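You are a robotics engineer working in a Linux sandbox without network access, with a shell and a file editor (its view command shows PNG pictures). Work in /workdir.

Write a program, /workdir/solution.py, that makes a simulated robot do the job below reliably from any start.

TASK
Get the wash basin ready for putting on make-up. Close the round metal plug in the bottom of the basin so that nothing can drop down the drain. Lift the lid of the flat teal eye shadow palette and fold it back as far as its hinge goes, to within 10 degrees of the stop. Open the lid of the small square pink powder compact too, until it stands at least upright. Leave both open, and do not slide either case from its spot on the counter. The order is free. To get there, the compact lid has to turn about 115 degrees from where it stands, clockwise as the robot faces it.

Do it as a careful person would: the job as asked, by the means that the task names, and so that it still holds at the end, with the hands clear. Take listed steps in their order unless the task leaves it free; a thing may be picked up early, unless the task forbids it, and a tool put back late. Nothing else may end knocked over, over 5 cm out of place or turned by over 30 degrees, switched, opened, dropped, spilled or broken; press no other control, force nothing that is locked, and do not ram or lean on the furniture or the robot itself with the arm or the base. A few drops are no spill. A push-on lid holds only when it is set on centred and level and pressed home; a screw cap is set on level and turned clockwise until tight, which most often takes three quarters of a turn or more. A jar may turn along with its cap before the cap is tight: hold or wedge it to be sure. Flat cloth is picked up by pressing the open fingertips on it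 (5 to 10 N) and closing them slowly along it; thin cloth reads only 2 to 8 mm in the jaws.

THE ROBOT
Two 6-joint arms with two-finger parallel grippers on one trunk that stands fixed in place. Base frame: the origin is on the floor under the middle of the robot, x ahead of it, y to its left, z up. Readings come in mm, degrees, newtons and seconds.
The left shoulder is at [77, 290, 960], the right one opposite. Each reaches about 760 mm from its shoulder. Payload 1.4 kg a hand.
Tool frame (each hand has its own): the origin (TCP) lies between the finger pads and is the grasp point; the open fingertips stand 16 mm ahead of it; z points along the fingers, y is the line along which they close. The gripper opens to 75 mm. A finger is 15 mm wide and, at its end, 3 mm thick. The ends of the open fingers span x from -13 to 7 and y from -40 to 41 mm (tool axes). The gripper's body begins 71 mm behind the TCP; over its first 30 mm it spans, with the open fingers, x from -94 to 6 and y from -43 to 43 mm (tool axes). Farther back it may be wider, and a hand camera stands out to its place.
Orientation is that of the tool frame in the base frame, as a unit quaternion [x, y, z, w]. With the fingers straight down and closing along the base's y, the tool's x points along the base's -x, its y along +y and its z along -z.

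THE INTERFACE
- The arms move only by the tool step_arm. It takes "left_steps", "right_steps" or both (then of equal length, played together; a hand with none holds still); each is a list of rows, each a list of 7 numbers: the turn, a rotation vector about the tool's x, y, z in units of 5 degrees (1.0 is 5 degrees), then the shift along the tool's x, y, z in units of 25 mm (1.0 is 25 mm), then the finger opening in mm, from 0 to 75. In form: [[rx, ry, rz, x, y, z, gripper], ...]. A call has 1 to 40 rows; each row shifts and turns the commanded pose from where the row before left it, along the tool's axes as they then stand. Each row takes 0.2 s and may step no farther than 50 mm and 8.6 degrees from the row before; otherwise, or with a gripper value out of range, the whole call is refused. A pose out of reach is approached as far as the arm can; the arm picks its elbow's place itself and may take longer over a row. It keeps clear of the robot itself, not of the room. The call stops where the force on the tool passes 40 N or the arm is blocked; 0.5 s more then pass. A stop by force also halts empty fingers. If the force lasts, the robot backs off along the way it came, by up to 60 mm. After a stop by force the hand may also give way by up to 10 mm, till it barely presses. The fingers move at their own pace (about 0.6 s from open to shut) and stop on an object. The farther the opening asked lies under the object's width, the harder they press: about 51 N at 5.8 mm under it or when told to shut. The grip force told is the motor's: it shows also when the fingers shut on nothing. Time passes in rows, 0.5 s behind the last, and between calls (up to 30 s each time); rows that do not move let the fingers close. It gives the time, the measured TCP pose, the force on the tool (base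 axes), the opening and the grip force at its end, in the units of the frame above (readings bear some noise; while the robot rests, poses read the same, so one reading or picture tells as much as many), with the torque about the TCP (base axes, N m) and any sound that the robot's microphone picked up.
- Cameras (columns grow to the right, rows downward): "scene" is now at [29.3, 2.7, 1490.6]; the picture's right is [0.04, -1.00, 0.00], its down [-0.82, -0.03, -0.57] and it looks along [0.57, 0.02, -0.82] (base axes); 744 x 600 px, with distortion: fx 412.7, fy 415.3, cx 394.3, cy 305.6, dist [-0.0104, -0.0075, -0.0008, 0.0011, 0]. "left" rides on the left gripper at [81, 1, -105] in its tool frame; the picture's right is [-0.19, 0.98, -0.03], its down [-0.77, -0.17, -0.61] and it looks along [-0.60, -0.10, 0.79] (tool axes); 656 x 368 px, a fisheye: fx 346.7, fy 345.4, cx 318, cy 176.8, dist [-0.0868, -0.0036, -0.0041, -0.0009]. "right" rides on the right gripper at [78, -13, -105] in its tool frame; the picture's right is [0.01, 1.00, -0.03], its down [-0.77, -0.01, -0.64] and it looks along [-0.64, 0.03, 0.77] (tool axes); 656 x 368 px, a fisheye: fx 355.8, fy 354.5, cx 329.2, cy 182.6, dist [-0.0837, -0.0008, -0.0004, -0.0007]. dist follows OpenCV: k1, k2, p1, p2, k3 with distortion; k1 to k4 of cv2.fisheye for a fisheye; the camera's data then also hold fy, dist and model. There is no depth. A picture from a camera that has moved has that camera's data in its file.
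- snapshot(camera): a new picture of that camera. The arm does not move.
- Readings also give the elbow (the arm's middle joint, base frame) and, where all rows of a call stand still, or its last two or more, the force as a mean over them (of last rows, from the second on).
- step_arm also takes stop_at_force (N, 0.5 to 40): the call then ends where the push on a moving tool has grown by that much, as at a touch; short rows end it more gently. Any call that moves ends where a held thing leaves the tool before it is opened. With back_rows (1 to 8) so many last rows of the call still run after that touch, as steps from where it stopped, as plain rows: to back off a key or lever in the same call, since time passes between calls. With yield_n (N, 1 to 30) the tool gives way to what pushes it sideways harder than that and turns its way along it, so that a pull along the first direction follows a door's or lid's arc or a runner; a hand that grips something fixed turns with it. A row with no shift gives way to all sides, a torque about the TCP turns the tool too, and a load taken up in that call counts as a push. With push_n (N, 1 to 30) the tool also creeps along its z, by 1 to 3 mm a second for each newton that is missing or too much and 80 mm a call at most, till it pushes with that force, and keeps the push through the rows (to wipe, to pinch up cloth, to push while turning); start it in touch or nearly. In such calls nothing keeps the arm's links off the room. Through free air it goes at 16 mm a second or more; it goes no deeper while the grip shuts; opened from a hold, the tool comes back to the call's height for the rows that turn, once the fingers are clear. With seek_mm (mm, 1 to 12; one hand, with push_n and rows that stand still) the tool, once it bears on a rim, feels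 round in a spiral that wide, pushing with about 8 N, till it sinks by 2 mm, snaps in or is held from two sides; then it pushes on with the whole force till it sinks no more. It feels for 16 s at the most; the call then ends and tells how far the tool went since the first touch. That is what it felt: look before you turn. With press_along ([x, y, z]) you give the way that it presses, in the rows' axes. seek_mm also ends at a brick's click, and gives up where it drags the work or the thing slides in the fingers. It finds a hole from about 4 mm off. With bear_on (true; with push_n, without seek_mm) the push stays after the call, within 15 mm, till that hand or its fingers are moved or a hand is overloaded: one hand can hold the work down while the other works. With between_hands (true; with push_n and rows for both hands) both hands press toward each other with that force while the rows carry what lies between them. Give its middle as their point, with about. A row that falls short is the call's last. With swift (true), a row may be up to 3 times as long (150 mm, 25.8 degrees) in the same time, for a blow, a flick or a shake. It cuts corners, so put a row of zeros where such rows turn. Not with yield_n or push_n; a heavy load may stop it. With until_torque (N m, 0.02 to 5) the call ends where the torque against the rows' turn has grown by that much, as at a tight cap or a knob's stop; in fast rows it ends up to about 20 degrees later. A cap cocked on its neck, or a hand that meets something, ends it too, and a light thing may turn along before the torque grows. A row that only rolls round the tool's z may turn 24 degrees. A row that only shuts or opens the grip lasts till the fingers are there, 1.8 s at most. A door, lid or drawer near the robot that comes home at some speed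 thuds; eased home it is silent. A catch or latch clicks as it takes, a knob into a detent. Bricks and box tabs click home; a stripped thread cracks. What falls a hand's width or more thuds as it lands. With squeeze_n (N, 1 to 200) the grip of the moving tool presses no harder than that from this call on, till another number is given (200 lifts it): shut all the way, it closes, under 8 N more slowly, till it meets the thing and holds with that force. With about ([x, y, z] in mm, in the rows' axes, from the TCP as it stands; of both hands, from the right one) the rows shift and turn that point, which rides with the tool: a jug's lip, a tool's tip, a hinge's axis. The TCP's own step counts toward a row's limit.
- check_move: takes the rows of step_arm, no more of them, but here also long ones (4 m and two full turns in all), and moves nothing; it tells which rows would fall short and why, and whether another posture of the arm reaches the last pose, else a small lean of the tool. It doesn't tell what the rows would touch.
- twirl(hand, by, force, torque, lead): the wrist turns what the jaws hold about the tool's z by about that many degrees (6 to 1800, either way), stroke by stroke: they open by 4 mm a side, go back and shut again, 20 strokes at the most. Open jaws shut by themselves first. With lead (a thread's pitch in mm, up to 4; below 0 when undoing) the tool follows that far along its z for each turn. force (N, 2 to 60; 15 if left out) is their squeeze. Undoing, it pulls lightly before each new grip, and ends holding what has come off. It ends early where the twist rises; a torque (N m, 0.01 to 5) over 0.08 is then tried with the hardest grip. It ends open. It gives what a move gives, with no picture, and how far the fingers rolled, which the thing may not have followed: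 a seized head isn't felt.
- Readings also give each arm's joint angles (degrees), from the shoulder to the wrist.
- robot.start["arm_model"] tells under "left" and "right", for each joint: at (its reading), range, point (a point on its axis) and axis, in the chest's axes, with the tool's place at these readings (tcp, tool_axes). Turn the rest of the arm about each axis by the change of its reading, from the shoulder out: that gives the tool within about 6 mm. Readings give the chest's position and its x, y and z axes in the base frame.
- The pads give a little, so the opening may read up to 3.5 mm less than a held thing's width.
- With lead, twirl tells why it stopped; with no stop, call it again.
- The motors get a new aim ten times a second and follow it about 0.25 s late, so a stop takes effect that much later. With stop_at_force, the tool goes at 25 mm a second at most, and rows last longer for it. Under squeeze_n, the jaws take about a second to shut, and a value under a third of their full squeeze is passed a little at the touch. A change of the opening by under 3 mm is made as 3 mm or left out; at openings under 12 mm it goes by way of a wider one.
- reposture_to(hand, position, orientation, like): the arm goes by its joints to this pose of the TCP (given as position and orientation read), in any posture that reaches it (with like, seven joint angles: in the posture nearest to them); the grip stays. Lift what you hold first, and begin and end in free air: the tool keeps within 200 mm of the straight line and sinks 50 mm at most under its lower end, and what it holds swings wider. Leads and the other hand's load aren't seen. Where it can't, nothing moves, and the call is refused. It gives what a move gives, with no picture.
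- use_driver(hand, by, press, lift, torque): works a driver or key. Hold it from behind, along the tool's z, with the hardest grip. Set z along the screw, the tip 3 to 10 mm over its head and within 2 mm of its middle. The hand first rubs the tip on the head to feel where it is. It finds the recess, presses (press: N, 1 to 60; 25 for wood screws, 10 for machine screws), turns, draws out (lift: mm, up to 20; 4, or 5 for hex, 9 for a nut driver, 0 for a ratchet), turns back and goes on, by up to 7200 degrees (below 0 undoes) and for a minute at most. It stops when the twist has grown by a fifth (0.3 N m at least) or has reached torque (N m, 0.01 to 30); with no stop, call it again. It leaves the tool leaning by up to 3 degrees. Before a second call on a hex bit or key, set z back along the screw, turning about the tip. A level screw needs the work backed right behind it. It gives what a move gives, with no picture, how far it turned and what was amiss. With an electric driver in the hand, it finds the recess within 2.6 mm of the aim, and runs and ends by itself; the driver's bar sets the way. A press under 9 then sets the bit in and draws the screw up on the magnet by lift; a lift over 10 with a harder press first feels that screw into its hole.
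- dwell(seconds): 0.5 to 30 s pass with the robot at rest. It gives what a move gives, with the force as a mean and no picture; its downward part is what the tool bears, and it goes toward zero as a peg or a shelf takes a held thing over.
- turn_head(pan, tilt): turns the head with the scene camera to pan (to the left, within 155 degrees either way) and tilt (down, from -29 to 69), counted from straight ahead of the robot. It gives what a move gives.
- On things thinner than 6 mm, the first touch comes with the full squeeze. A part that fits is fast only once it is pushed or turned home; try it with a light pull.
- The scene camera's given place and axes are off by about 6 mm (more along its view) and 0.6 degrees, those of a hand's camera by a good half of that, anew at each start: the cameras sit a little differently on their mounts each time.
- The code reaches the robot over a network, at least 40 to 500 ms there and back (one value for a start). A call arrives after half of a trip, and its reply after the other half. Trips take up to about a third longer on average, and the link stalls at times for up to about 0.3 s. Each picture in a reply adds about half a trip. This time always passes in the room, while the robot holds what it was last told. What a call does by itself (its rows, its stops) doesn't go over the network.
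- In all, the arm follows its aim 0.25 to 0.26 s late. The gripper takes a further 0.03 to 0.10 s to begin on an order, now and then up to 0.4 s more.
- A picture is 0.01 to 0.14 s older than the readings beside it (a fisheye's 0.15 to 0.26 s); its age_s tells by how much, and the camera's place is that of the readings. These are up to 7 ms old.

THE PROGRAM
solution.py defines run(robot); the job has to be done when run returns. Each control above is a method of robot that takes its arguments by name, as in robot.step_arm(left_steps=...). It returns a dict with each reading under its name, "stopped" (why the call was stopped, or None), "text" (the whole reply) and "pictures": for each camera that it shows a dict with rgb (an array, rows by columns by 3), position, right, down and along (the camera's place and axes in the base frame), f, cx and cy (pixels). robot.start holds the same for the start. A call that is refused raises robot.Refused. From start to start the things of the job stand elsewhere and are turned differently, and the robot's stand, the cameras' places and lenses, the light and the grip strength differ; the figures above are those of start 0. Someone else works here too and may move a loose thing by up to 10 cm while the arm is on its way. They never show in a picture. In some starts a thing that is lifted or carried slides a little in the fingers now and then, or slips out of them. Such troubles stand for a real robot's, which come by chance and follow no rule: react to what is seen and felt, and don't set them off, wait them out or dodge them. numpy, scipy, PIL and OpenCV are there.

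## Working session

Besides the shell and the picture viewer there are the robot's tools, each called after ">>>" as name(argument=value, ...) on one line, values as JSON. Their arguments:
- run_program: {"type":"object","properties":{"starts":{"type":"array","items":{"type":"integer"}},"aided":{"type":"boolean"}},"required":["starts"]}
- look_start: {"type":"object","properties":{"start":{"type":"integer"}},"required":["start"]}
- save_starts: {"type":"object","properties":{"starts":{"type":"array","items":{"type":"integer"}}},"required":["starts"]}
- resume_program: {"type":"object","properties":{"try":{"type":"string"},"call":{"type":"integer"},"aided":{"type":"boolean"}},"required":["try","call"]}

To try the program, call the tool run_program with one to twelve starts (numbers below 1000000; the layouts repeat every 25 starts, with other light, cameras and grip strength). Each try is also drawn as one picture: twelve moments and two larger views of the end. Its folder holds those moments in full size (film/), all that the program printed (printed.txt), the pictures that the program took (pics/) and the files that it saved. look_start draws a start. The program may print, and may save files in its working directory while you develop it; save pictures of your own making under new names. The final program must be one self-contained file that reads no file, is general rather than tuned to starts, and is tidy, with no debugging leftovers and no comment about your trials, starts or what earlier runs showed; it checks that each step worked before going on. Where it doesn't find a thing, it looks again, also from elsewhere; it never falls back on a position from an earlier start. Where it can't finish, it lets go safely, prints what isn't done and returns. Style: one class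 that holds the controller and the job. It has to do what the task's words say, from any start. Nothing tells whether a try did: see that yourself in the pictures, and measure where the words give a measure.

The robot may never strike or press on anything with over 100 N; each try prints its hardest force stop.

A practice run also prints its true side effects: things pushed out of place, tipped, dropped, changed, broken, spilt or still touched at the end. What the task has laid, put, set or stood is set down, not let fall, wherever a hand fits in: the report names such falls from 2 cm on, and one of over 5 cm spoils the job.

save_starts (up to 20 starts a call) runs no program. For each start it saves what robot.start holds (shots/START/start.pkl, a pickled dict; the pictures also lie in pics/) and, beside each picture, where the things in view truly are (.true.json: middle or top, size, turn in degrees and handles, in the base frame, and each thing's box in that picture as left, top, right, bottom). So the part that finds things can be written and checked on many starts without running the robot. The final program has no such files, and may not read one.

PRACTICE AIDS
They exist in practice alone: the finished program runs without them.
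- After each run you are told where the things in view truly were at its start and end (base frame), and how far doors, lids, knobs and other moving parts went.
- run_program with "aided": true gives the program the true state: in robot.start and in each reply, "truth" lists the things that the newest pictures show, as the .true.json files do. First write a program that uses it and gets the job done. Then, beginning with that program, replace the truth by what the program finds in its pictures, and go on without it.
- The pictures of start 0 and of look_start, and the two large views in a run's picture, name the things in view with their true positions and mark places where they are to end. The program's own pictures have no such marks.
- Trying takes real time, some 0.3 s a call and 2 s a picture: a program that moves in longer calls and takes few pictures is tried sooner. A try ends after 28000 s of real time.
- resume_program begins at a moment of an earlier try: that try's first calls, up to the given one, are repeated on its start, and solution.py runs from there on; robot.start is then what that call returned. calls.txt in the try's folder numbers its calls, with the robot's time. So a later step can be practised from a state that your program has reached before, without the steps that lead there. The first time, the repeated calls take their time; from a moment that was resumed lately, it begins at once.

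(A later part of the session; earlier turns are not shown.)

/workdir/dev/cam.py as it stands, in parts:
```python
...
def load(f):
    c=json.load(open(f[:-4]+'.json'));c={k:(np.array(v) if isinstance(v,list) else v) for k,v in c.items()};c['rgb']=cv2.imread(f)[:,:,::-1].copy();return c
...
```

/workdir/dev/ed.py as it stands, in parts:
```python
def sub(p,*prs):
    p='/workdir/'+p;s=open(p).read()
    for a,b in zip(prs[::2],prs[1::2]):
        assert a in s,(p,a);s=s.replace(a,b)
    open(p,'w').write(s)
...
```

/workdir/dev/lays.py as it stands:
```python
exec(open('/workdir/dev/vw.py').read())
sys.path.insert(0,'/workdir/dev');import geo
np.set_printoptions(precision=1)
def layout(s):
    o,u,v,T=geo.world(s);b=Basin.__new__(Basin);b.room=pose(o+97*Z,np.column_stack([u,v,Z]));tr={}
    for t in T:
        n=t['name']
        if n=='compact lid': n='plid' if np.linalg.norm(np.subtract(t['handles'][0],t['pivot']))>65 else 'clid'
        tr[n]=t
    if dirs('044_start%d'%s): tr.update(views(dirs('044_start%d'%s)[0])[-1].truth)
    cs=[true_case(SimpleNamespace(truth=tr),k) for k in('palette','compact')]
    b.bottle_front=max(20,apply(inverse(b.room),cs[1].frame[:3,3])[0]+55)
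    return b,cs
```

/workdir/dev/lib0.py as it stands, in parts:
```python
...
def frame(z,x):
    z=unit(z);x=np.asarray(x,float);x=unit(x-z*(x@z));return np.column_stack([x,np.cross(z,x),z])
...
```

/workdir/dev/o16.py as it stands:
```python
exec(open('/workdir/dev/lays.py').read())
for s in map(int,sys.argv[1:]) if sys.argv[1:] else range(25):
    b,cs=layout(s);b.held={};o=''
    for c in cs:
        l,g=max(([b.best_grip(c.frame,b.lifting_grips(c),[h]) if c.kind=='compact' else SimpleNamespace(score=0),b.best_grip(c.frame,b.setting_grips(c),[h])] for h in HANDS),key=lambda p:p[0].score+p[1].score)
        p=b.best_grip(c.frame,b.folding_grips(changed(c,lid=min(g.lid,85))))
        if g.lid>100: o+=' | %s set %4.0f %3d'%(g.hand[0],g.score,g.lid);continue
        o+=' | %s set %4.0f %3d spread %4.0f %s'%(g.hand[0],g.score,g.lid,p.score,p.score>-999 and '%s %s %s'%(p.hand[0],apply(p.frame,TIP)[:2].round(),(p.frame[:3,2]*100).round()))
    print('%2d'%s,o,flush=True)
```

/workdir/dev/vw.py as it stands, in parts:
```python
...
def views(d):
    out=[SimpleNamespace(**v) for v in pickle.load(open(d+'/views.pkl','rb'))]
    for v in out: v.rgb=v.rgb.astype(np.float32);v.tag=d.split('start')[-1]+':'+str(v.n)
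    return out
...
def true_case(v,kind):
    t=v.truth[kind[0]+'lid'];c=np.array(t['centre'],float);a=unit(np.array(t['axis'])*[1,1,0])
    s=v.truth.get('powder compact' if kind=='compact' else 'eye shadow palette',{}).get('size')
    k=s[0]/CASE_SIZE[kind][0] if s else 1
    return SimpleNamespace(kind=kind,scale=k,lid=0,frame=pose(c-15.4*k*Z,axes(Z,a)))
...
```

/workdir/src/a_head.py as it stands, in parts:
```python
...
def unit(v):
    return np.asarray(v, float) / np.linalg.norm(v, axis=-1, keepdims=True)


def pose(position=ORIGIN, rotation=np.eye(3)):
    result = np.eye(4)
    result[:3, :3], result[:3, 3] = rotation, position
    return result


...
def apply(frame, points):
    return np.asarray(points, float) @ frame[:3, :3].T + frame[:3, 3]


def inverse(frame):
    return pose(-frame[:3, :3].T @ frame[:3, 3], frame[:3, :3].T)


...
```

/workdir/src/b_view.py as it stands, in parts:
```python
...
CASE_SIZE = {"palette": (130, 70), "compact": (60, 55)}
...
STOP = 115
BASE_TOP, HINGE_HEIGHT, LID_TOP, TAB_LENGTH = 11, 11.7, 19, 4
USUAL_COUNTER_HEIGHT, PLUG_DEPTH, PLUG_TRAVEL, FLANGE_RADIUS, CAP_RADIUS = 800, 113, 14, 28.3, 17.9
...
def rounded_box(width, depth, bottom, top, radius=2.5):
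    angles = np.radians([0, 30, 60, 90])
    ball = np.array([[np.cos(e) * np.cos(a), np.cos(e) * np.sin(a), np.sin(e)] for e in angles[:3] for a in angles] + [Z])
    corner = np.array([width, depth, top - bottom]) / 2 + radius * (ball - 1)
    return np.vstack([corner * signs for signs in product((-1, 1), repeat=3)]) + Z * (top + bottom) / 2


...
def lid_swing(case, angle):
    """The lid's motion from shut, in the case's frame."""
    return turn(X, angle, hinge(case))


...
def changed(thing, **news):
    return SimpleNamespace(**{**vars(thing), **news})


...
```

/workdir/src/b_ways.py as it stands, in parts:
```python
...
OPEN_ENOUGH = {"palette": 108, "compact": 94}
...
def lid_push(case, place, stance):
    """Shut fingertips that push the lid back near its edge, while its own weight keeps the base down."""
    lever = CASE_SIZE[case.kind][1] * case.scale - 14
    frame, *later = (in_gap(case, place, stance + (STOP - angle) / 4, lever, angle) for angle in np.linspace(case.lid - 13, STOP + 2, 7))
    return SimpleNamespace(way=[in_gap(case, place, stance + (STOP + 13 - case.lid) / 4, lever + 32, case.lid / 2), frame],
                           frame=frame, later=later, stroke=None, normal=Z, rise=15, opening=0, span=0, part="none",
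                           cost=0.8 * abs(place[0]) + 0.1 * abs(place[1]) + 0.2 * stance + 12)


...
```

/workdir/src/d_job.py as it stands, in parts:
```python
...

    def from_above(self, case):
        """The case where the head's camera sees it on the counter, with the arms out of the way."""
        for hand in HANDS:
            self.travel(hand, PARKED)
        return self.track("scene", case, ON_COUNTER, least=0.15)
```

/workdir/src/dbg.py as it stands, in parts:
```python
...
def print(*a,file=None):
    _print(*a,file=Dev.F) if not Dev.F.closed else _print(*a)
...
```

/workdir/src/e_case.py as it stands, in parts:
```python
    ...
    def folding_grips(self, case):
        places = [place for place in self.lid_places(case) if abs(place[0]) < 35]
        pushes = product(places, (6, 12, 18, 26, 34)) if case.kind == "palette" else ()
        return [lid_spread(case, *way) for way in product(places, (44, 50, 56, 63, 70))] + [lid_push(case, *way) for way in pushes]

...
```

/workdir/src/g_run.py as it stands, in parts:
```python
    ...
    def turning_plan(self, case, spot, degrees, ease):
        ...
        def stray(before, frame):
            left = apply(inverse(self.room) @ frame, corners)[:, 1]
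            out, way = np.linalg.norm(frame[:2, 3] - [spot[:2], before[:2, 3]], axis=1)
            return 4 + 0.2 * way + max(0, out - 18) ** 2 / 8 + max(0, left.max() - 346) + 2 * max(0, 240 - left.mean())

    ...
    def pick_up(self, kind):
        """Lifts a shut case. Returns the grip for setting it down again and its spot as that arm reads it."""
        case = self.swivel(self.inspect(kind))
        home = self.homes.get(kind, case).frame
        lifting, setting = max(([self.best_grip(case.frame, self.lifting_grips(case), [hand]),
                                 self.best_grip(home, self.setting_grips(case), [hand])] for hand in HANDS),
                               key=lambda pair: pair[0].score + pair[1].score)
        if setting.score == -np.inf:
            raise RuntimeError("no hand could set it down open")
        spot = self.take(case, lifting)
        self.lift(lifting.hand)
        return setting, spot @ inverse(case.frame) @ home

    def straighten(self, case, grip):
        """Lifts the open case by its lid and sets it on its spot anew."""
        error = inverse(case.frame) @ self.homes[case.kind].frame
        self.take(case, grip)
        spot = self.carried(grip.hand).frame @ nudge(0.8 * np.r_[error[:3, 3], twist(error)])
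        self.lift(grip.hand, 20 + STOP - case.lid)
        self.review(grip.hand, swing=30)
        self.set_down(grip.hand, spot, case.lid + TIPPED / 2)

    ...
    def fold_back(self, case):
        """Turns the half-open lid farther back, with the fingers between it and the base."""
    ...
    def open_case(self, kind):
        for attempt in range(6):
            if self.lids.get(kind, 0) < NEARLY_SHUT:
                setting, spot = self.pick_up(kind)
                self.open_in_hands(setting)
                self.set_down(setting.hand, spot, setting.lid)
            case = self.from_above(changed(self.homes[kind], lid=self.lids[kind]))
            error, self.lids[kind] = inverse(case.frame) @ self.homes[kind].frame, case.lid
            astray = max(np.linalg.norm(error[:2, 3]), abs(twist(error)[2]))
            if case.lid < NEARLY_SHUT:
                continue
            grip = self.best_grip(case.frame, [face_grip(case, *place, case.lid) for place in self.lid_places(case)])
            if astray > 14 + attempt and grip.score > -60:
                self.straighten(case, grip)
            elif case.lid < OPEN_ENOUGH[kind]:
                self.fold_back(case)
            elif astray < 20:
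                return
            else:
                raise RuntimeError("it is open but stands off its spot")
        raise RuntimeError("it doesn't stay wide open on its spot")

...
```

```bash
cd /workdir && cat > dev/w3.py <<'P'
exec(open('/workdir/dev/lays.py').read())
for s in range(25):
    b,(c,_)=layout(s);r=inverse(b.room)@c.frame
    o=[]
    for L in (0,90,105,115):
        P=np.array([[x*65,y*35,19] for x in(-1,1) for y in (-1,1)])*c.scale
        o.append(apply(r@lid_swing(c,L),P)[:,1].max())
    print(s,r[:2,3].round(),'tab%5.0f'%np.degrees(np.arctan2(r[1,1],r[0,1])),'k%.3f'%c.scale,np.round(o))
P
python dev/w3.py; cat dev/vw.py; grep -n "SEEN\|DOWN\|ROOM\|SETTING" runs/079_start5/track.txt runs/079_start3/track.txt runs/078_start*/track.txt
```

```text
0 [-82. 251.] tab  168 k0.992 [321. 305. 305. 305.]
1 [-188.  251.] tab   38 k1.038 [327. 278. 278. 278.]
2 [-79. 253.] tab  137 k0.954 [322. 272. 272. 272.]
3 [-70. 273.] tab -169 k1.008 [344. 346. 350. 352.]
4 [-166.  263.] tab   99 k1.069 [311. 230. 230. 230.]
5 [-58. 265.] tab -145 k1.023 [340. 344. 354. 361.]
6 [-32. 264.] tab   86 k0.992 [303. 227. 227. 227.]
7 [-160.  245.] tab  151 k0.938 [315. 280. 280. 280.]
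8 [-82. 245.] tab  -26 k0.938 [314. 317. 324. 329.]
9 [-167.  273.] tab   -4 k1.000 [340. 340. 342. 342.]
10 [-142.  248.] tab  152 k0.977 [320. 285. 285. 285.]
11 [-27. 277.] tab   68 k0.962 [332. 263. 263. 263.]
12 [-140.  249.] tab  -24 k1.015 [324. 327. 335. 340.]
13 [-150.  263.] tab   90 k1.000 [299. 221. 221. 222.]
14 [-73. 274.] tab  116 k0.931 [330. 265. 266. 266.]
15 [-160.  272.] tab  104 k1.000 [322. 247. 247. 248.]
16 [-22. 277.] tab   97 k1.000 [319. 243. 243. 244.]
17 [-117.  265.] tab  150 k1.008 [339. 301. 301. 301.]
18 [ 25. 258.] tab   45 k1.054 [332. 275. 275. 276.]
19 [-186.  269.] tab  100 k1.000 [314. 238. 238. 239.]
20 [-157.  268.] tab  130 k1.038 [339. 278. 278. 279.]
21 [-90. 256.] tab   38 k0.992 [328. 281. 281. 282.]
22 [-31. 280.] tab  101 k1.038 [329. 250. 250. 251.]
23 [-82. 242.] tab -158 k1.077 [321. 324. 332. 336.]
24 [-28. 262.] tab   55 k0.977 [327. 266. 266. 266.]
import glob,pickle,sys
exec(''.join(open(f).read() for f in sorted(glob.glob('/workdir/src/[a-z]_*.py'))))
np.set_printoptions(precision=1,suppress=True,linewidth=200)
def dirs(pat): return sorted(glob.glob('/workdir/runs/'+pat+('' if '_' in pat else '_*')),key=lambda d:(d.split('_start')[0],int(d.split('start')[-1])))
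def views(d):
    out=[SimpleNamespace(**v) for v in pickle.load(open(d+'/views.pkl','rb'))]
    for v in out: v.rgb=v.rgb.astype(np.float32);v.tag=d.split('start')[-1]+':'+str(v.n)
    return out
def pix(v,P): return project(v,apply(inverse(v.camera),P))
def bgr(v): return np.ascontiguousarray(v.rgb[...,::-1].astype(np.uint8))
def crop(im,c,w,h,s=1):
    M=np.array([[s,0,w/2-s*c[0]],[0,s,h/2-s*c[1]]],float);return cv2.warpAffine(im,M,(w,h),flags=cv2.INTER_CUBIC),M
def dots(im,uv,col=(0,0,255),M=None,r=1):
    for p in np.reshape(uv,(-1,2)):
        if M is not None: p=M@np.r_[p,1]
        if np.abs(p).max()<5000: cv2.circle(im,(int(round(p[0])),int(round(p[1]))),r,col,-1)
def sheet(ims,cols,tags=None,out='/workdir/dev/t.png'):
    ims=[i.copy() for i in ims]
    for i,t in zip(ims,tags or []): cv2.putText(i,str(t),(3,14),0,.5,(0,0,255),1)
    while len(ims)%cols: ims.append(ims[0]*0)
    cv2.imwrite(out,np.vstack([np.hstack(ims[i:i+cols]) for i in range(0,len(ims),cols)]))
def true_case(v,kind):
    t=v.truth[kind[0]+'lid'];c=np.array(t['centre'],float);a=unit(np.array(t['axis'])*[1,1,0])
    s=v.truth.get('powder compact' if kind=='compact' else 'eye shadow palette',{}).get('size')
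    k=s[0]/CASE_SIZE[kind][0] if s else 1
    return SimpleNamespace(kind=kind,scale=k,lid=0,frame=pose(c-15.4*k*Z,axes(Z,a)))
def show_fit(v,c,w=390,h=300,s=1.5):
    P=outline(v,c)[1];im,M=crop(bgr(v),(P.min(0)+P.max(0))/2,w,h,s);dots(im,P[::2],M=M,r=1);return im
runs/079_start5/track.txt:1:ROOM [-2.4 -1.6  2. ] -0.5
runs/079_start5/track.txt:58:SETTING (0, 15, -1) 45 -54
runs/079_start5/track.txt:95:DOWN palette 45
runs/079_start5/track.txt:97:SEEN palette lid 47 [ 5. -1.] 0.0 true 46 off [ 4. -2. -1.] yaw -1
runs/079_start5/track.txt:112:SEEN palette lid 101 [  5. -16.] 11.0 true 102 off [  3. -16.  -1.] yaw 11
runs/079_start5/track.txt:127:SEEN palette lid 108 [ 10. -29.] 23.0 true 110 off [  9. -29.  -1.] yaw 22
runs/079_start5/track.txt:129:SEEN palette lid 108 [ 10. -29.] 23.0 true 110 off [  9. -29.  -1.] yaw 22
runs/079_start5/track.txt:131:SEEN palette lid 108 [ 10. -29.] 23.0 true 110 off [  9. -29.  -1.] yaw 22
runs/079_start5/track.txt:133:SEEN palette lid 108 [ 10. -29.] 23.0 true 110 off [  9. -29.  -1.] yaw 22
runs/079_start5/track.txt:137:SEEN palette lid 108 [ 10. -29.] 23.0 true 110 off [  9. -29.  -1.] yaw 22
runs/079_start5/track.txt:139:SEEN palette lid 108 [ 10. -29.] 23.0 true 110 off [  9. -29.  -1.] yaw 22
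runs/079_start5/track.txt:141:SEEN palette lid 109 [ 10. -29.] 23.0 true 110 off [  9. -29.  -1.] yaw 22
runs/079_start5/track.txt:143:SEEN palette lid 108 [ 10. -29.] 23.0 true 110 off [  9. -29.  -1.] yaw 22
runs/079_start5/track.txt:145:SEEN palette lid 108 [ 10. -29.] 23.0 true 110 off [  9. -29.  -1.] yaw 22
runs/079_start5/track.txt:147:SEEN palette lid 108 [ 10. -29.] 23.0 true 110 off [  9. -29.  -1.] yaw 22
runs/079_start5/track.txt:151:SEEN palette lid 108 [ 10. -29.] 23.0 true 110 off [  9. -29.  -1.] yaw 22
runs/079_start5/track.txt:153:SEEN palette lid 108 [ 10. -29.] 23.0 true 110 off [  9. -29.  -1.] yaw 22
runs/079_start5/track.txt:155:SEEN palette lid 108 [ 10. -29.] 23.0 true 110 off [  9. -29.  -1.] yaw 22
runs/079_start5/track.txt:157:SEEN palette lid 108 [ 10. -29.] 23.0 true 110 off [  9. -29.  -1.] yaw 22
runs/079_start5/track.txt:159:SEEN palette lid 108 [ 10. -29.] 23.0 true 110 off [  9. -29.  -1.] yaw 22
runs/079_start5/track.txt:161:SEEN palette lid 108 [ 10. -29.] 23.0 true 110 off [  9. -29.  -1.] yaw 22
runs/079_start3/track.txt:1:ROOM [-8.4  8.5  8. ] -0.1
runs/079_start3/track.txt:34:SETTING (0, 25, 1) 45 -22
runs/079_start3/track.txt:71:DOWN palette 45
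runs/079_start3/track.txt:73:SEEN palette lid 36 [10. -1.] -1.0 true 39 off [ 9. -0.  0.] yaw -1
runs/079_start3/track.txt:90:SEEN palette lid 5 [11. -3.] -1.0 true 3 off [13. -1.  0.] yaw -2
runs/079_start3/track.txt:106:SEEN palette lid 0 [-11.   4.] -7.0 true 3 off [-10.   5.   1.] yaw -7
runs/079_start3/track.txt:122:SEEN palette lid 0 [-33.   8.] -10.0 true 3 off [-32.   8.   1.] yaw -11
runs/079_start3/track.txt:139:SEEN palette lid 0 [-42.   9.] -11.0 true -0 off [-41.   8.   2.] yaw -11
runs/079_start3/track.txt:155:SEEN palette lid 0 [-57.   8.] -9.0 true -0 off [-56.   9.  -1.] yaw -11
runs/079_start3/track.txt:184:SETTING (0, 25, 1) 45 -22
runs/079_start3/track.txt:221:DOWN palette 45
runs/079_start3/track.txt:223:SEEN palette lid 36 [ 8. -1.] -1.0 true 39 off [ 7. -0.  0.] yaw -1
runs/079_start3/track.txt:240:SEEN palette lid 2 [ 1. -2.] -9.0 true 3 off [ 3. -2.  0.] yaw -10
runs/079_start3/track.txt:256:SEEN palette lid 0 [-34. -23.] -9.0 true 3 off [-33. -23.   1.] yaw -10
runs/079_start3/track.txt:272:SEEN palette lid 0 [-57. -19.] -10.0 true 3 off [-56. -19.   1.] yaw -11
runs/079_start3/track.txt:288:SEEN palette lid 0 [-83.  -7.] -17.0 true 3 off [-81.  -8.  -1.] yaw -17
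runs/079_start3/track.txt:305:SEEN palette lid 0 [-104.  -19.] -17.0 true 3 off [-103.  -20.   -1.] yaw -17
runs/079_start3/track.txt:335:SETTING (0, 25, 1) 45 -22
runs/079_start3/track.txt:372:DOWN palette 45
runs/079_start3/track.txt:374:SEEN palette lid 43 [10. -8.] -0.0 true 47 off [ 8. -8.  1.] yaw 0
runs/079_start3/track.txt:390:SEEN palette lid 109 [  5. -11.] 3.0 true 115 off [  2. -10.   1.] yaw 2
runs/078_start11/track.txt:1:ROOM [ 3.2 -3.7 -3. ] 0.6
runs/078_start11/track.txt:15:SETTING (0, 0, -1) 119 25
runs/078_start11/track.txt:74:DOWN compact 119
runs/078_start11/track.txt:76:SEEN compact lid 113 [2. 2.] -1.0 true 115 off [3. 3. 0.] yaw 1
runs/078_start11/track.txt:107:SETTING (0, 0, -1) 119 25
runs/078_start11/track.txt:147:DOWN palette 119
runs/078_start11/track.txt:149:SEEN palette lid 117 [10.  7.] 7.0 true 115 off [8. 2. 0.] yaw 1
runs/078_start18/track.txt:1:ROOM [-3.5 -8.6 -7. ] 0.0
runs/078_start18/track.txt:15:SETTING (0, -55, 1) 119 16
runs/078_start18/track.txt:47:DOWN compact 119
runs/078_start18/track.txt:49:SEEN compact lid 112 [-1. -1.] -3.0 true 115 off [-2. -1.  0.] yaw -4
runs/078_start18/track.txt:112:SETTING (0, 0, -1) 130 -3
runs/078_start18/track.txt:159:DOWN palette 130
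runs/078_start18/track.txt:161:SEEN palette lid 117 [-4. -3.] 2.0 true 115 off [-5. -1.  0.] yaw -1
runs/078_start20/track.txt:1:ROOM [ -4.4 -13.4   8. ] -0.2
runs/078_start20/track.txt:15:SETTING (0, 5, -1) 53 -20
runs/078_start20/track.txt:48:DOWN compact 53
runs/078_start20/track.txt:50:SEEN compact lid 43 [ 2. -1.] -1.0 true 45 off [ 3. -1.  0.] yaw 0
runs/078_start20/track.txt:65:SEEN compact lid 113 [-0. -4.] 0.0 true 115 off [ 1. -3.  0.] yaw 1
runs/078_start20/track.txt:79:SETTING (0, 40, -1) 119 21
runs/078_start20/track.txt:156:DOWN palette 119
runs/078_start20/track.txt:158:SEEN palette lid 114 [7. 1.] -0.0 true 115 off [5. 1. 0.] yaw 0
runs/078_start3/track.txt:1:ROOM [-8.5 10.   8. ] -0.1
runs/078_start3/track.txt:15:SETTING (0, 60, -1) 103 13
runs/078_start3/track.txt:46:DOWN compact 103
runs/078_start3/track.txt:48:SEEN compact lid 100 [ 3. -3.] -1.0 true 102 off [ 2. -3.  0.] yaw -1
runs/078_start3/track.txt:94:SETTING (0, 20, 1) 53 -20
runs/078_start3/track.txt:137:DOWN palette 53
runs/078_start3/track.txt:139:SEEN palette lid 48 [11. -1.] 0.0 true 50 off [10. -1.  0.] yaw -1
runs/078_start3/track.txt:148:SEEN palette lid 48 [11. -1.] 0.0 true 50 off [10. -1.  0.] yaw -1
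runs/078_start3/track.txt:157:SEEN palette lid 48 [11. -1.] 0.0 true 50 off [10. -1.  0.] yaw -1
runs/078_start4/track.txt:1:ROOM [ 0.7 12.6 -7. ] 0.5
runs/078_start4/track.txt:15:SETTING (0, 5, 1) 119 24
runs/078_start4/track.txt:48:DOWN compact 119
runs/078_start4/track.txt:50:SEEN compact lid 112 [-2. -2.] -2.0 true 115 off [-3. -3.  0.] yaw -2
runs/078_start4/track.txt:78:SETTING (0, 15, -1) 119 24
runs/078_start4/track.txt:128:DOWN palette 119
runs/078_start4/track.txt:130:SEEN palette lid 117 [6. 1.] 2.0 true 115 off [ 6. -2.  0.] yaw 0
runs/078_start5/track.txt:1:ROOM [-2.4 -1.6  2. ] -0.5
runs/078_start5/track.txt:16:SETTING (0, -15, 1) 119 24
runs/078_start5/track.txt:48:DOWN compact 119
runs/078_start5/track.txt:50:SEEN compact lid 112 [-2.  1.] -2.0 true 115 off [-2.  1.  0.] yaw -1
runs/078_start5/track.txt:112:SETTING (0, 15, -1) 45 -54
runs/078_start5/track.txt:179:DOWN palette 45
runs/078_start5/track.txt:181:SEEN palette lid 40 [10. -6.] -1.0 true 42 off [ 9. -6. -1.] yaw -1
runs/078_start5/track.txt:195:SEEN palette lid 90 [ 22. -17.] 15.0 true 91 off [ 21. -16.  -1.] yaw 15
runs/078_start5/track.txt:200:SEEN palette lid 91 [ 22. -17.] 15.0 true 91 off [ 21. -16.  -1.] yaw 15
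runs/078_start5/track.txt:205:SEEN palette lid 90 [ 22. -17.] 15.0 true 91 off [ 21. -16.  -1.] yaw 15
```

```bash
cd /workdir && cat src/b_view.py
```

```text
def project(view, points):
    """Pixels of points that are given in the camera's frame."""
    x, y, z = np.moveaxis(np.asarray(points, float), -1, 0)
    d = view.dist
    if view.fisheye:
        radius = np.hypot(x, y) + 1e-9
        angle = np.arctan2(radius, z)
        gain = angle * np.polyval([*d[::-1], 1], np.minimum(angle, 1.3) ** 2) / radius
        u, v = x * gain, y * gain
    else:
        a, b = x / z, y / z
        r2 = a * a + b * b
        gain = 1 + r2 * (d[0] + r2 * (d[1] + r2 * d[4]))
        u = a * gain + 2 * d[2] * a * b + d[3] * (r2 + 2 * a * a)
        v = b * gain + 2 * d[3] * a * b + d[2] * (r2 + 2 * b * b)
    return np.stack([u, v], -1) * view.matrix[[0, 1], [0, 1]] + view.matrix[:2, 2]


def sample(image, pixels):
    pixels = np.asarray(pixels, np.float32)
    return cv2.remap(image, pixels[..., 0], pixels[..., 1], cv2.INTER_LINEAR, borderMode=cv2.BORDER_REPLICATE)


CASE_SIZE = {"palette": (130, 70), "compact": (60, 55)}
SHADED_RIM = {"palette": 1.033, "compact": 1.0}  # from afar, the dark sides hardly count to the size
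STOP = 115
BASE_TOP, HINGE_HEIGHT, LID_TOP, TAB_LENGTH = 11, 11.7, 19, 4
USUAL_COUNTER_HEIGHT, PLUG_DEPTH, PLUG_TRAVEL, FLANGE_RADIUS, CAP_RADIUS = 800, 113, 14, 28.3, 17.9

# How far a case's place, turn and lid may be from where they are expected.
FAR, NEAR, ON_COUNTER = map(np.diag, ([15, 15, 15, 4, 4, 4, 5], [4, 4, 4, 1.5, 1.5, 1.5, 1.5], [12, 12, 0, 0, 0, 6, 5]))


def tint(view, kind):
    """How teal or how pink each pixel is, whatever its brightness."""
    r, g, b = np.moveaxis(np.log(cv2.GaussianBlur(view.rgb, (0, 0), 0.7) + 12), -1, 0)
    return 1.5 * r + 0.7 * b - 2.2 * g if kind == "compact" else 0.85 * g + 0.15 * b - r


def rounded_box(width, depth, bottom, top, radius=2.5):
    angles = np.radians([0, 30, 60, 90])
    ball = np.array([[np.cos(e) * np.cos(a), np.cos(e) * np.sin(a), np.sin(e)] for e in angles[:3] for a in angles] + [Z])
    corner = np.array([width, depth, top - bottom]) / 2 + radius * (ball - 1)
    return np.vstack([corner * signs for signs in product((-1, 1), repeat=3)]) + Z * (top + bottom) / 2


def hinge(case):
    return np.array([0, -CASE_SIZE[case.kind][1] / 2, HINGE_HEIGHT]) * case.scale


def lid_swing(case, angle):
    """The lid's motion from shut, in the case's frame."""
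    return turn(X, angle, hinge(case))


def case_pixels(view, case, points):
    """Pixels of points of the unscaled, shut case; those above the base ride on the lid."""
    scaled = points * case.scale
    placed = np.where(points[..., 2:] > BASE_TOP + 0.1, apply(lid_swing(case, case.lid), scaled), scaled)
    return project(view, apply(inverse(view.camera) @ case.frame, placed))


def outline(view, case, count=120):
    """Points of the case on its outline in a view, with their pixels and outward normals."""
    spans = [(0, BASE_TOP), (HINGE_HEIGHT, LID_TOP)] if case.lid else [(0, LID_TOP)]
    parts = []
    for span in spans:
        box = rounded_box(*CASE_SIZE[case.kind], *span)
        placed = apply(lid_swing(case, case.lid * (span[0] > 0)), box * case.scale)
        seen = apply(inverse(view.camera) @ case.frame, placed)
        seen = seen @ axes(seen.mean(0), X)
        flat = (1000 * seen[:, :2] / seen[:, 2:]).astype(np.float32)
        ring = cv2.convexHull(flat, returnPoints=False)[:, 0]
        ring = np.r_[ring, ring[0]]
        length = np.r_[0, np.cumsum(np.linalg.norm(np.diff(flat[ring], axis=0), axis=1))]
        stations = np.linspace(0, length[-1], count, endpoint=False)
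        k = np.searchsorted(length, stations, "right") - 1
        edge = box[ring[k + 1]] - box[ring[k]]
        points = box[ring[k]] + edge * ((stations - length[k]) / np.diff(length)[k])[:, None]
        pixels = case_pixels(view, case, points)
        normals = unit(case_pixels(view, case, points + 1e-3 * edge) - pixels) @ [[0, -1], [1, 0]]
        parts.append((points, pixels, normals * np.sign(((pixels - pixels.mean(0)) * normals).sum())))
    if len(parts) == 2:
        shapes = [part[1].astype(np.float32) for part in parts[::-1]]
        free = [np.array([cv2.pointPolygonTest(shape, tuple(p), True) < -2 for p in part[1].tolist()])
                for part, shape in zip(parts, shapes)]
        if np.sum(free) > 20:
            parts = [[item[keep] for item in part] for part, keep in zip(parts, free)]
    return [np.vstack(items) for items in zip(*parts)]


def varied(case, change):
    """The case shifted and turned along its own axes by change[:6], its lid by change[6]."""
    return changed(case, frame=case.frame @ nudge(change, Z * BASE_TOP), lid=np.clip(case.lid + change[6], 0, STOP + 2))


def match_case(view, case, spread, any_lid=False):
    """The case shifted, turned and opened until it covers as much of its own colour and as little else as can be."""
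    def slab(outer, inner):
        ring, half = np.array([[-1, -1], [1, -1], [1, 1], [-1, 1]]), np.array(CASE_SIZE[case.kind]) / 2
        return case.scale * np.vstack([np.c_[ring * (half - rim), [z] * 4] for rim, z in ((0, outer), (0, inner), (3, inner))])

    sight, size = apply(inverse(view.camera) @ case.frame, Z * BASE_TOP), 200
    gaze = axes(sight, X)
    focal = size / 2 * np.linalg.norm(sight) / (CASE_SIZE[case.kind][0] / 2 + 75)
    pixels = project(view, np.dstack([*(np.mgrid[:size, :size][::-1] - size / 2), np.full((size, size), focal)]) @ gaze.T)
    shade = tint(view, case.kind)
    shade -= np.median(shade)
    lit = np.clip((cv2.blur(view.rgb.max(-1), (3, 3)) - 35) / 30 + 3 * np.maximum(0, shade - 0.4), 0.05, 1)
    votes = sample(np.clip((shade - 0.22) / 0.12, -1, 1) * lit, pixels) * (np.abs(pixels / shade.shape[::-1] - 0.5) < 0.5).all(-1)
    worth = np.stack([0 * votes, votes, np.clip(votes, -0.03, 0.9)]).reshape(3, -1)  # ground, paint, mirror or powder
    slabs, to_gaze = (slab(0, BASE_TOP), slab(LID_TOP, HINGE_HEIGHT)), inverse(view.camera @ pose(ORIGIN, gaze))

    def score(trial):
        canvas = np.zeros((size, size), np.uint8)
        frames = to_gaze @ trial.frame, to_gaze @ trial.frame @ lid_swing(trial, trial.lid)
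        base_first = sum(frame[:3, 2] @ apply(frames[0], hinge(case)) for frame in frames) < 0
        for index in (0, 1) if base_first else (1, 0):
            points = apply(frames[index], slabs[index])
            flat = np.int32(16 * (focal * points[:, :2] / np.maximum(points[:, 2:], 20) + size / 2))
            cv2.fillConvexPoly(canvas, cv2.convexHull(flat[:8]), 1, shift=4)
            if (points[4] - points[0]) @ points[4] < 0:
                cv2.fillConvexPoly(canvas, flat[8:], 2, shift=4)
        covered = np.flatnonzero(canvas)
        return worth[canvas.ravel()[covered], covered].sum() / 20

    def search(start, spread):
        mean, scatter = np.zeros(7), np.eye(7)
        for _ in range(20):
            best = np.array(sorted(chance.multivariate_normal(mean, scatter, 50),
                                   key=lambda x: x @ x / 2 - score(varied(start, spread @ x)))[:10])
            mean, scatter = best.mean(0), 0.6 * scatter + 0.04 * (best - mean).T @ (best - mean)
        return varied(start, spread @ mean)

    chance = np.random.default_rng(0)
    found = search(case, spread)
    if any_lid:
        starts = [found] + [search(changed(case, lid=lid), spread) for lid in (0, 50, 100)]
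        starts = [max((changed(start, lid=lid) for lid in range(0, STOP + 1, 2)), key=score) for start in starts]
        other = max((search(start, np.diag([3, 3, 3, 2, 2, 2, 3])) for start in starts), key=score)
        found = other if score(other) > 1.12 * score(found) else found
    return changed(found, lid=found.lid * (found.lid > 6))


def case_mask(view, kind, centre, radius):
    """The case-coloured patch near a pixel, and the tint that parts it from its ground."""
    shade = tint(view, kind)
    smooth = cv2.GaussianBlur(shade, (0, 0), 2.5 if view.fisheye else 1.2)
    rows, columns = np.indices(shade.shape)
    near = np.hypot(columns - centre[0], rows - centre[1]) < radius
    if near.sum() < 500:
        return None, 0
    ground, peak = np.percentile(smooth, 50), smooth[near].max()
    if peak - ground < 0.2:
        return None, 0
    _, labels = cv2.connectedComponents((smooth > ground + min(0.55 * (peak - ground), 0.4)).astype(np.uint8))
    mask = labels == 1 + np.argmax(np.bincount(labels[near])[1:])
    return mask, ground + min(0.6 * (np.median(shade[mask]) - ground), 0.36)


def find_edges(view, shade, level, pixels, normals, reach):
    """How far along each normal the case's colour ends, and which of these edges can be trusted."""
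    steps = np.arange(-reach - 4, reach + 4.1, 0.5)
    probes = pixels[:, None] + normals[:, None] * steps[:, None]
    profile = sample(shade, probes)
    gathered = np.cumsum(np.clip((profile - level) / 0.1, -0.5, 1), 1)
    best = np.argmax(gathered - np.minimum.accumulate(gathered, 1), 1)
    valid = (best >= 8) & (best < len(steps) - 9)
    window = np.clip(best, 8, len(steps) - 10)[:, None] + np.arange(-6, 10)
    tints = np.take_along_axis(profile, window, 1)
    colours = np.take_along_axis(sample(view.rgb, probes), window[..., None], 1)
    inner, outer = tints[:, :3].mean(1), tints[:, -3:].mean(1)
    paint, ground = colours[:, 1:5].mean(1), unit(colours[:, -3:].mean(1) + 0.1)
    own = paint - ground * (paint * ground).sum(1)[:, None]
    share = np.clip((colours[:, 3:-3] * own[:, None]).sum(-1) / ((own ** 2).sum(1)[:, None] + 0.1), 0, 1)
    offsets = steps[window[:, 3]] + 0.5 * share.sum(1)
    found = pixels + normals * offsets[:, None]
    valid &= (inner - outer > 0.15) & (found > 4).all(1) & (found < np.array(shade.shape[::-1]) - 5).all(1)
    dark = colours[:, -3:].max((1, 2)) < 0.55 * colours[:, :3].max((1, 2))
    return offsets, valid & ~(dark & (reach > 5))


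def fit_case(view, case, spread, reaches):
    """The case moved until its outline matches the view; support is the share that then does."""
    pixels = outline(view, case)[1]
    mask, level = case_mask(view, case.kind, pixels.mean(0), np.ptp(pixels, axis=0).max() / 2 + 12)
    shade = tint(view, case.kind)
    level = min(level, np.median(shade) + 0.24) if case.lid else level

    def moved(x):
        return varied(case, spread @ x)

    x, misses = np.zeros(7), np.array([np.inf])
    for reach in reaches if mask is not None else ():
        points, pixels, normals = outline(view, moved(x))
        offsets, valid = find_edges(view, shade, level, pixels, normals, reach)
        points, normals, found = points[valid], normals[valid], (pixels + normals * offsets[:, None])[valid]

        def gaps(x):
            return ((case_pixels(view, moved(x), points) - found) * normals).sum(1)

        def cost(x):
            scaled = gaps(x) / max(0.7, reach / 8)
            return np.r_[np.sign(scaled) * np.sqrt(np.log1p(scaled ** 2)), x]

        x = least_squares(cost, x, max_nfev=25, xtol=1e-4, ftol=1e-4).x
        shown = ((pixels > 4) & (pixels < np.array(shade.shape[::-1]) - 5)).all(1).sum()
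        misses = np.r_[np.abs(gaps(x)), np.full(max(0, max(shown, len(pixels) // 2) - len(points)), np.inf)]
    return changed(moved(x), support=np.mean(misses < 1.5), miss=np.minimum(misses, 2).mean())


def changed(thing, **news):
    return SimpleNamespace(**{**vars(thing), **news})


def pixels_of(view, points):
    return project(view, apply(inverse(view.camera), points))


def plan_view(view, image, centre, half, step):
    """An image redrawn as seen from above on the level of a point, and the place of each pixel."""
    span = np.arange(-half, half + step / 2, step)
    places = np.stack(np.meshgrid(span, span, [0.0]), -1)[:, :, 0] + centre
    return sample(image, pixels_of(view, places)), places


def spot_case(view, kind, level):
    """Finds a shut case in the head's view on a counter of about this height, or None."""
    width, depth = CASE_SIZE[kind]
    shade, places = plan_view(view, tint(view, kind), [560, 200, level + BASE_TOP], 630, 3)
    pixels = pixels_of(view, places)
    shown = (pixels > 0).all(-1) & (pixels < view.rgb.shape[1::-1]).all(-1) & (np.abs(places[..., 0] - 560) < 320)
    core = cv2.erode(cv2.GaussianBlur(shade, (0, 0), 2.5), np.ones((7, 7)))
    around = cv2.resize(cv2.medianBlur(cv2.resize(shade, None, fx=0.1, fy=0.1, interpolation=cv2.INTER_AREA), 5), shade.shape[::-1])
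    lift = np.where(shown, core - around, 0)
    if lift.max() < 0.2:
        return None
    near = np.linalg.norm(places - places.reshape(-1, 3)[lift.argmax()], axis=-1) < width
    centre = places[near & (lift > lift.max() / 2)].mean(0) - BASE_TOP * Z
    fits = [fit_case(view, SimpleNamespace(kind=kind, scale=1.0, lid=0, frame=pose(centre, spin(2, yaw))),
                     np.diag([40, 40, 40, 0, 0, 25, 0]), (12, 5, 3, 2)) for yaw in np.radians(range(0, 180, 30))]
    best = max(fits, key=lambda fit: fit.support - 0.2 * fit.miss)
    if best.support < 0.8:
        return None
    scale = (view.camera[2, 3] - level) / (view.camera[2, 3] - best.frame[2, 3])
    return changed(rescaled(view, best, scale), scale=min(scale * SHADED_RIM[kind], 1.08))


def rescaled(view, case, scale):
    """The case of another size that looks the same in this view."""
    eye = view.camera[:3, 3]
    return changed(case, scale=scale, frame=pose(eye + (case.frame[:3, 3] - eye) * scale / case.scale, case.frame[:3, :3]))


def tab_evidence(view, case):
    """How much the middle of the front, left, back and right edge stands out as gold."""
    r, g, b = np.moveaxis(np.log(cv2.GaussianBlur(view.rgb, (0, 0), 0.6) + 12), -1, 0)
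    gold, scores = (r + g) / 2 - b, []
    for quarter in range(4):
        edge = CASE_SIZE[case.kind][1 - quarter % 2] / 2
        grid = np.stack(np.meshgrid(np.arange(-20, 20.1), edge + np.arange(-1, 7.1, 0.5), [16.0]), -1)[:, :, 0]
        patch = cv2.blur(sample(gold, case_pixels(view, case, grid @ spin(2, quarter * np.pi / 2).T)), (1, 3))
        middle = np.minimum(patch[:, 14:20].mean(1), patch[:, 21:27].mean(1))
        scores.append(max(0, (middle - np.maximum(patch[:, 2:10].mean(1), patch[:, 31:39].mean(1))).max()))
    return np.array(scores) * ([1, 1, 1, 1] if case.kind == "compact" else [1, 0, 1, 0])


def spot_plug(view, guess, reach):
    """The middle of the grey disc in the bowl near a guessed place, and how clearly it shows."""
    logs, places = plan_view(view, np.log(view.rgb + 12), guess, reach + 44, 1.5)
    r, g, b = np.moveaxis(logs - np.median(logs, (0, 1)), -1, 0)
    grey = np.clip(b - (r + g) / 2 - 2 * np.maximum(0, np.abs(r - g) - 0.15), -0.05, 0.3)
    radius = 1.5 * np.hypot(*np.mgrid[-29:30, -29:30])
    sector = np.floor(np.arctan2(*np.mgrid[-29:30, -29:30]) / np.pi * 4) % 8

    def mean(where):
        return cv2.filter2D(grey, -1, np.float32(where / where.sum()))

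    steps = np.sort([mean((radius > 10) & (radius < 24) & (sector == k)) - mean((radius > 28) & (radius < 42) & (sector == k))
                     for k in range(8)], axis=0)
    score = np.where(np.linalg.norm(places - guess, axis=-1) < reach, steps[:5].mean(0), 0)
    return places.reshape(-1, 3)[score.argmax()], score.max()


def fit_plug(view, guess):
    """The middle of the drain's flange on the level guessed, its seeming size, and how clearly its rim and the cap's show."""
    guess = spot_plug(view, guess, 70)[0]
    light, places = plan_view(view, np.log(view.rgb[..., 2] + 12), guess, 75, 0.5)
    light = cv2.GaussianBlur(light, (0, 0), 1)
    slope = cv2.Scharr(light, -1, 1, 0) + 1j * cv2.Scharr(light, -1, 0, 1)
    grain = slope ** 2 / (np.abs(slope) ** 2 + 0.2)
    offsets = np.tensordot([0.5j, 0.5], np.mgrid[-70:71, -70:71], 1)

    def rim(radius):
        ring = np.maximum(0, 1 - np.abs(np.abs(offsets) - radius) / 0.75)
        kernel = ring / ring.sum() * np.exp(2j * np.angle(offsets))
        return sum(cv2.filter2D(np.float32(part(grain)), -1, np.float32(part(kernel))) for part in (np.real, np.imag))

    eye, best = view.camera[:3, 3], SimpleNamespace(clearness=-np.inf)
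    for scale in np.arange(0.88, 1.15, 0.02):
        flange = np.where(np.linalg.norm(places - guess, axis=-1) < 38, rim(FLANGE_RADIUS * scale), 0)
        centre = places.reshape(-1, 3)[flange.argmax()]
        for height in (0, 3, 7, 11, 13, 15):
            gain = 1 / (1 - scale * height / (eye[2] - guess[2]))
            near = np.linalg.norm((places - eye - gain * (centre - eye))[..., :2], axis=-1) < 1.2
            clearness = flange.max() + rim(CAP_RADIUS * scale * gain)[near].max(initial=0)
            if clearness > best.clearness:
                best = SimpleNamespace(clearness=clearness, centre=centre, scale=scale)
    return best


def cap_drop(before, after, cap):
    """How far the plug's cap, which the first view shows at this point, has gone down in the second."""
    def patch(view, drop):
        light, places = plan_view(view, np.log(cv2.GaussianBlur(view.rgb[..., 2], (0, 0), 0.6) + 12), cap - drop * Z, 14, 1)
        return light[np.linalg.norm((places - cap)[..., :2], axis=-1) < 14]

    return max(np.arange(-3, 20, 0.5), key=lambda drop: np.corrcoef(patch(before, 0), patch(after, drop))[0, 1])


def edge_heading(view, centre):
    """The direction, up to quarter turns, of the level edges round a point, in radians."""
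    light, places = plan_view(view, np.log(view.rgb.mean(-1) + 12), centre, 380, 2.5)
    light = cv2.GaussianBlur(light, (0, 0), 1.2)
    slope = cv2.Scharr(light, -1, 1, 0) + 1j * cv2.Scharr(light, -1, 0, 1)
    keep = (places[..., 0] > 290) & (np.linalg.norm(places - centre, axis=-1) < 380) & (np.abs(slope) > 0.5)
    slope, flat = slope[keep], (places[keep] - centre) @ [1, 1j, 0]
    headings, scores = np.radians(np.arange(0, 180, 0.5)), []
    for heading in headings:
        along = np.abs(np.sin(np.angle(slope) - heading)) < 0.12
        lines = np.bincount(((flat[along] * np.exp(-1j * heading)).real / 5 + 80).astype(int))
        scores.append((lines ** 2.0).sum())
    return headings[np.argmax(np.sqrt(scores[:180]) + np.sqrt(scores[180:]))]


def fingertip_pixel(light, guess):
    """The topmost point of the dark finger near a pixel."""
    zoom, corner = 4, guess - 22
    grid = np.stack(np.meshgrid(np.arange(44 * zoom), np.arange(56 * zoom)), -1) / zoom + corner
    patch = sample(cv2.GaussianBlur(light, (0, 0), 0.6), grid)
    dark, bright = np.percentile(patch, 4), np.median(patch[:25 * zoom])
    for _ in range(2):
        _, labels, stats, _ = cv2.connectedComponentsWithStats((patch <= (dark + bright) / 2).astype(np.uint8))
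        finger = labels == 1 + np.argmax(stats[1:, cv2.CC_STAT_AREA])
        top = np.argmax(finger.sum(1) >= 2 * zoom)
        column = np.average(np.arange(44 * zoom), weights=finger[top:top + 3 * zoom].sum(0) + 1e-9)
        bright = np.median(patch[max(0, top - 5 * zoom):max(1, top - 2 * zoom), max(0, int(column) - 4 * zoom):int(column) + 4 * zoom])
        bright = max(bright, dark + 1)
    return corner + np.array([column, top]) / zoom


def fit_mount(view, light, mount):
    """The camera's pose on the hand, corrected by where the open fingertips show."""
    tips = np.array([[5.5, -39.6, 16], [5.5, 39.6, 16]])
    seen = np.array([fingertip_pixel(light, guess) for guess in project(view, apply(inverse(mount), tips))])

    def moved(x):
        return nudge(x * np.repeat([2.5, 0.3], 3), mount[:3, 3]) @ mount

    def cost(x):
        return np.r_[(project(view, apply(inverse(moved(x)), tips)) - seen).ravel() / 0.4, x]

    return moved(least_squares(cost, np.zeros(6)).x)


def astride(point, lean, side, up=1, across=Y):
    """Tool pose with the jaws across a level axis and the deepest corner of the fingertips at a point's height."""
    along = np.cross(across, Z)
    rotation = axes(np.sin(np.radians(lean)) * along - up * np.cos(np.radians(lean)) * Z, side * along)
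    return pose(point - rotation @ TIP + up * 5.5 * abs(rotation[2, 0]) * Z, rotation)
```

```bash
cd /workdir && cat > dev/w4.py <<'P'
exec(open('/workdir/dev/vw.py').read())
for d in sorted(glob.glob('/workdir/runs/0[67]*_start*')):
    try: M=pickle.load(open(d+'/log.pkl','rb'))['marks']
    except: continue
    if 'plug' not in M: continue
    S=[pickle.loads(m[1]) for m in M.values()];S=[s for s in S if 'palette' in s.get('homes',{})]
    if not S: continue
    s=S[0];V=pickle.load(open(d+'/views.pkl','rb'));v=[v for v in V if v['name']=='scene'][1];T=v['truth']
    if 'tip-out tray' not in T or 'plid' not in T: continue
    c=np.array(T['basin stopper']['centre'],float);a=np.array(T['tip-out tray']['axis'],float);a=unit(a*np.sign(a[1]))
    room=pose(c+97*Z,np.column_stack([np.cross(a,Z),a,Z]));t=true_case(SimpleNamespace(truth=T),'palette');h=s['homes']['palette']
    def cv(r,c): return apply(inverse(r)@c.frame@lid_swing(c,STOP),rounded_box(130,70,0,19)*c.scale)[:,1].max()
    print(d[-11:],((inverse(s['room'])@h.frame)-(inverse(room)@t.frame))[:2,3],'corner %.0f %.0f'%(cv(s['room'],h),cv(room,t)),'k %.2f %.2f'%(h.scale,t.scale))
P
python dev/w4.py
```

```text
/069_start0 [10.3 -3.7] corner 303 310 k 0.95 1.00
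069_start10 [ 7.2 -2.9] corner 286 290 k 0.95 0.98
/069_start2 [ 8.1 -4.1] corner 275 280 k 0.91 0.95
/069_start4 [ 0.7 10.3] corner 258 247 k 1.07 1.07
/069_start6 [3.1 3.2] corner 246 243 k 0.96 0.99
/069_start7 [ 5.5 -5.9] corner 278 286 k 0.88 0.94
/070_start0 [10.3 -3.8] corner 305 310 k 0.99 1.00
070_start10 [ 5.1 -4. ] corner 286 290 k 0.98 0.98
070_start12 [1.4 0.6] corner 338 337 k 1.02 1.02
070_start13 [0.7 0.4] corner 237 237 k 1.03 1.00
070_start14 [4.3 8.9] corner 287 278 k 0.95 1.00
070_start15 [1.8 4.8] corner 269 263 k 0.98 1.00
071_start18 [1.2 4.2] corner 292 286 k 1.07 1.00
071_start23 [ 5.4 -1.7] corner 333 327 k 1.08 1.00
074_start24 [2.4 3.6] corner 281 278 k 1.00 1.00
/074_start5 [5.7 4.3] corner 365 358 k 1.03 1.00
075_start23 [ 7.4 -1.2] corner 333 327 k 1.08 1.00
078_start11 [ 4.8 -0.3] corner 277 277 k 0.95 1.00
078_start18 [1.2 4.2] corner 292 286 k 1.07 1.00
078_start20 [3.6 1.1] corner 292 291 k 1.03 1.04
/078_start3 [ 7.7 -5.3] corner 346 351 k 1.01 1.01
/078_start4 [ 3.  11.7] corner 259 247 k 1.08 1.07
/078_start5 [3.4 3.8] corner 365 358 k 1.03 1.00
/079_start3 [ 7.6 -3.8] corner 348 351 k 1.01 1.01
079_start48 [9.5 2.8] corner 337 334 k 1.08 1.08
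/079_start5 [3.4 3.8] corner 365 358 k 1.03 1.00
```

```bash
cd /workdir && cp -r src /tmp/src_c11 && python - <<'P'
exec(open('dev/ed.py').read())
sub('src/d_job.py','''    def from_above(self, case):''','''    def off_wall(self, case):
        """The case shifted by as little as its lid needs to fold back beside the wall."""
        lid = apply(lid_swing(case, STOP), rounded_box(*CASE_SIZE[case.kind], HINGE_HEIGHT, LID_TOP) * case.scale)
        excess = max(0, apply(inverse(self.room) @ case.frame, lid)[:, 1].max() - SIDE_WALL)
        return changed(case, frame=pose(-excess * self.room[:3, 1]) @ case.frame)

    def from_above(self, case):''')
sub('src/b_view.py','''USUAL_COUNTER_HEIGHT, PLUG_DEPTH''','''SIDE_WALL = 346  # to the left of the plug
USUAL_COUNTER_HEIGHT, PLUG_DEPTH''')
sub('src/g_run.py','left.max() - 346','left.max() - SIDE_WALL',
'''        home = self.homes.get(kind, case).frame
''','''        home = self.off_wall(self.homes.get(kind, case)).frame
''',
'''    def straighten(self, case, grip):
        """Lifts the open case by its lid and sets it on its spot anew."""
        error = inverse(case.frame) @ self.homes[case.kind].frame
''','''    def straighten(self, case, grip, error):
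        """Lifts the open case by its lid and sets it on its spot anew."""
''',
'''            case = self.from_above(changed(self.homes[kind], lid=self.lids[kind]))
            error, self.lids[kind] = inverse(case.frame) @ self.homes[kind].frame, case.lid
''','''            home = self.off_wall(self.homes[kind])
            case = self.from_above(changed(home, lid=self.lids[kind]))
            error, self.lids[kind] = inverse(case.frame) @ home.frame, case.lid
''',
'''                self.straighten(case, grip)
            elif case.lid < OPEN_ENOUGH[kind]:
                self.fold_back(case)
            elif astray < 20:
                return
            else:
                raise RuntimeError("it is open but stands off its spot")
''','''                self.straighten(case, grip, error)
            elif astray > 22:
                raise RuntimeError("it stands off its spot")
            elif case.lid < OPEN_ENOUGH[kind]:
                self.fold_back(case)
            else:
                return
''')
sub('src/e_case.py','(44, 50, 56, 63, 70)','(33, 38, 44, 50, 56, 63, 70)')
sub('src/b_ways.py','0.2 * stance + 12','0.2 * stance + 120')
P
src/mk j8; python dev/o16.py 3 5 23 9 12 8
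```

```text
undefined: set() unused: {'time'}
 3  | l set  -22  45 spread    2 l [-27.  -2.] [ 26. -62. -74.] | r set   14 103
 5  | l set  -40  45 spread  -50 l [  0. -30.] [ 17. -83. -54.] | l set   24 119
23  | l set  -14  53 spread   20 l [ 0. -5.] [ 17. -63. -75.] | r set   -3 103
 9  | l set   21 119 | l set   22 119
12  | l set   20 119 | l set   20 119
 8  | l set   20 119 | l set   21 119
```

```bash
cd /workdir && src/mk j6
```

```text
undefined: set() unused: {'time'}
```

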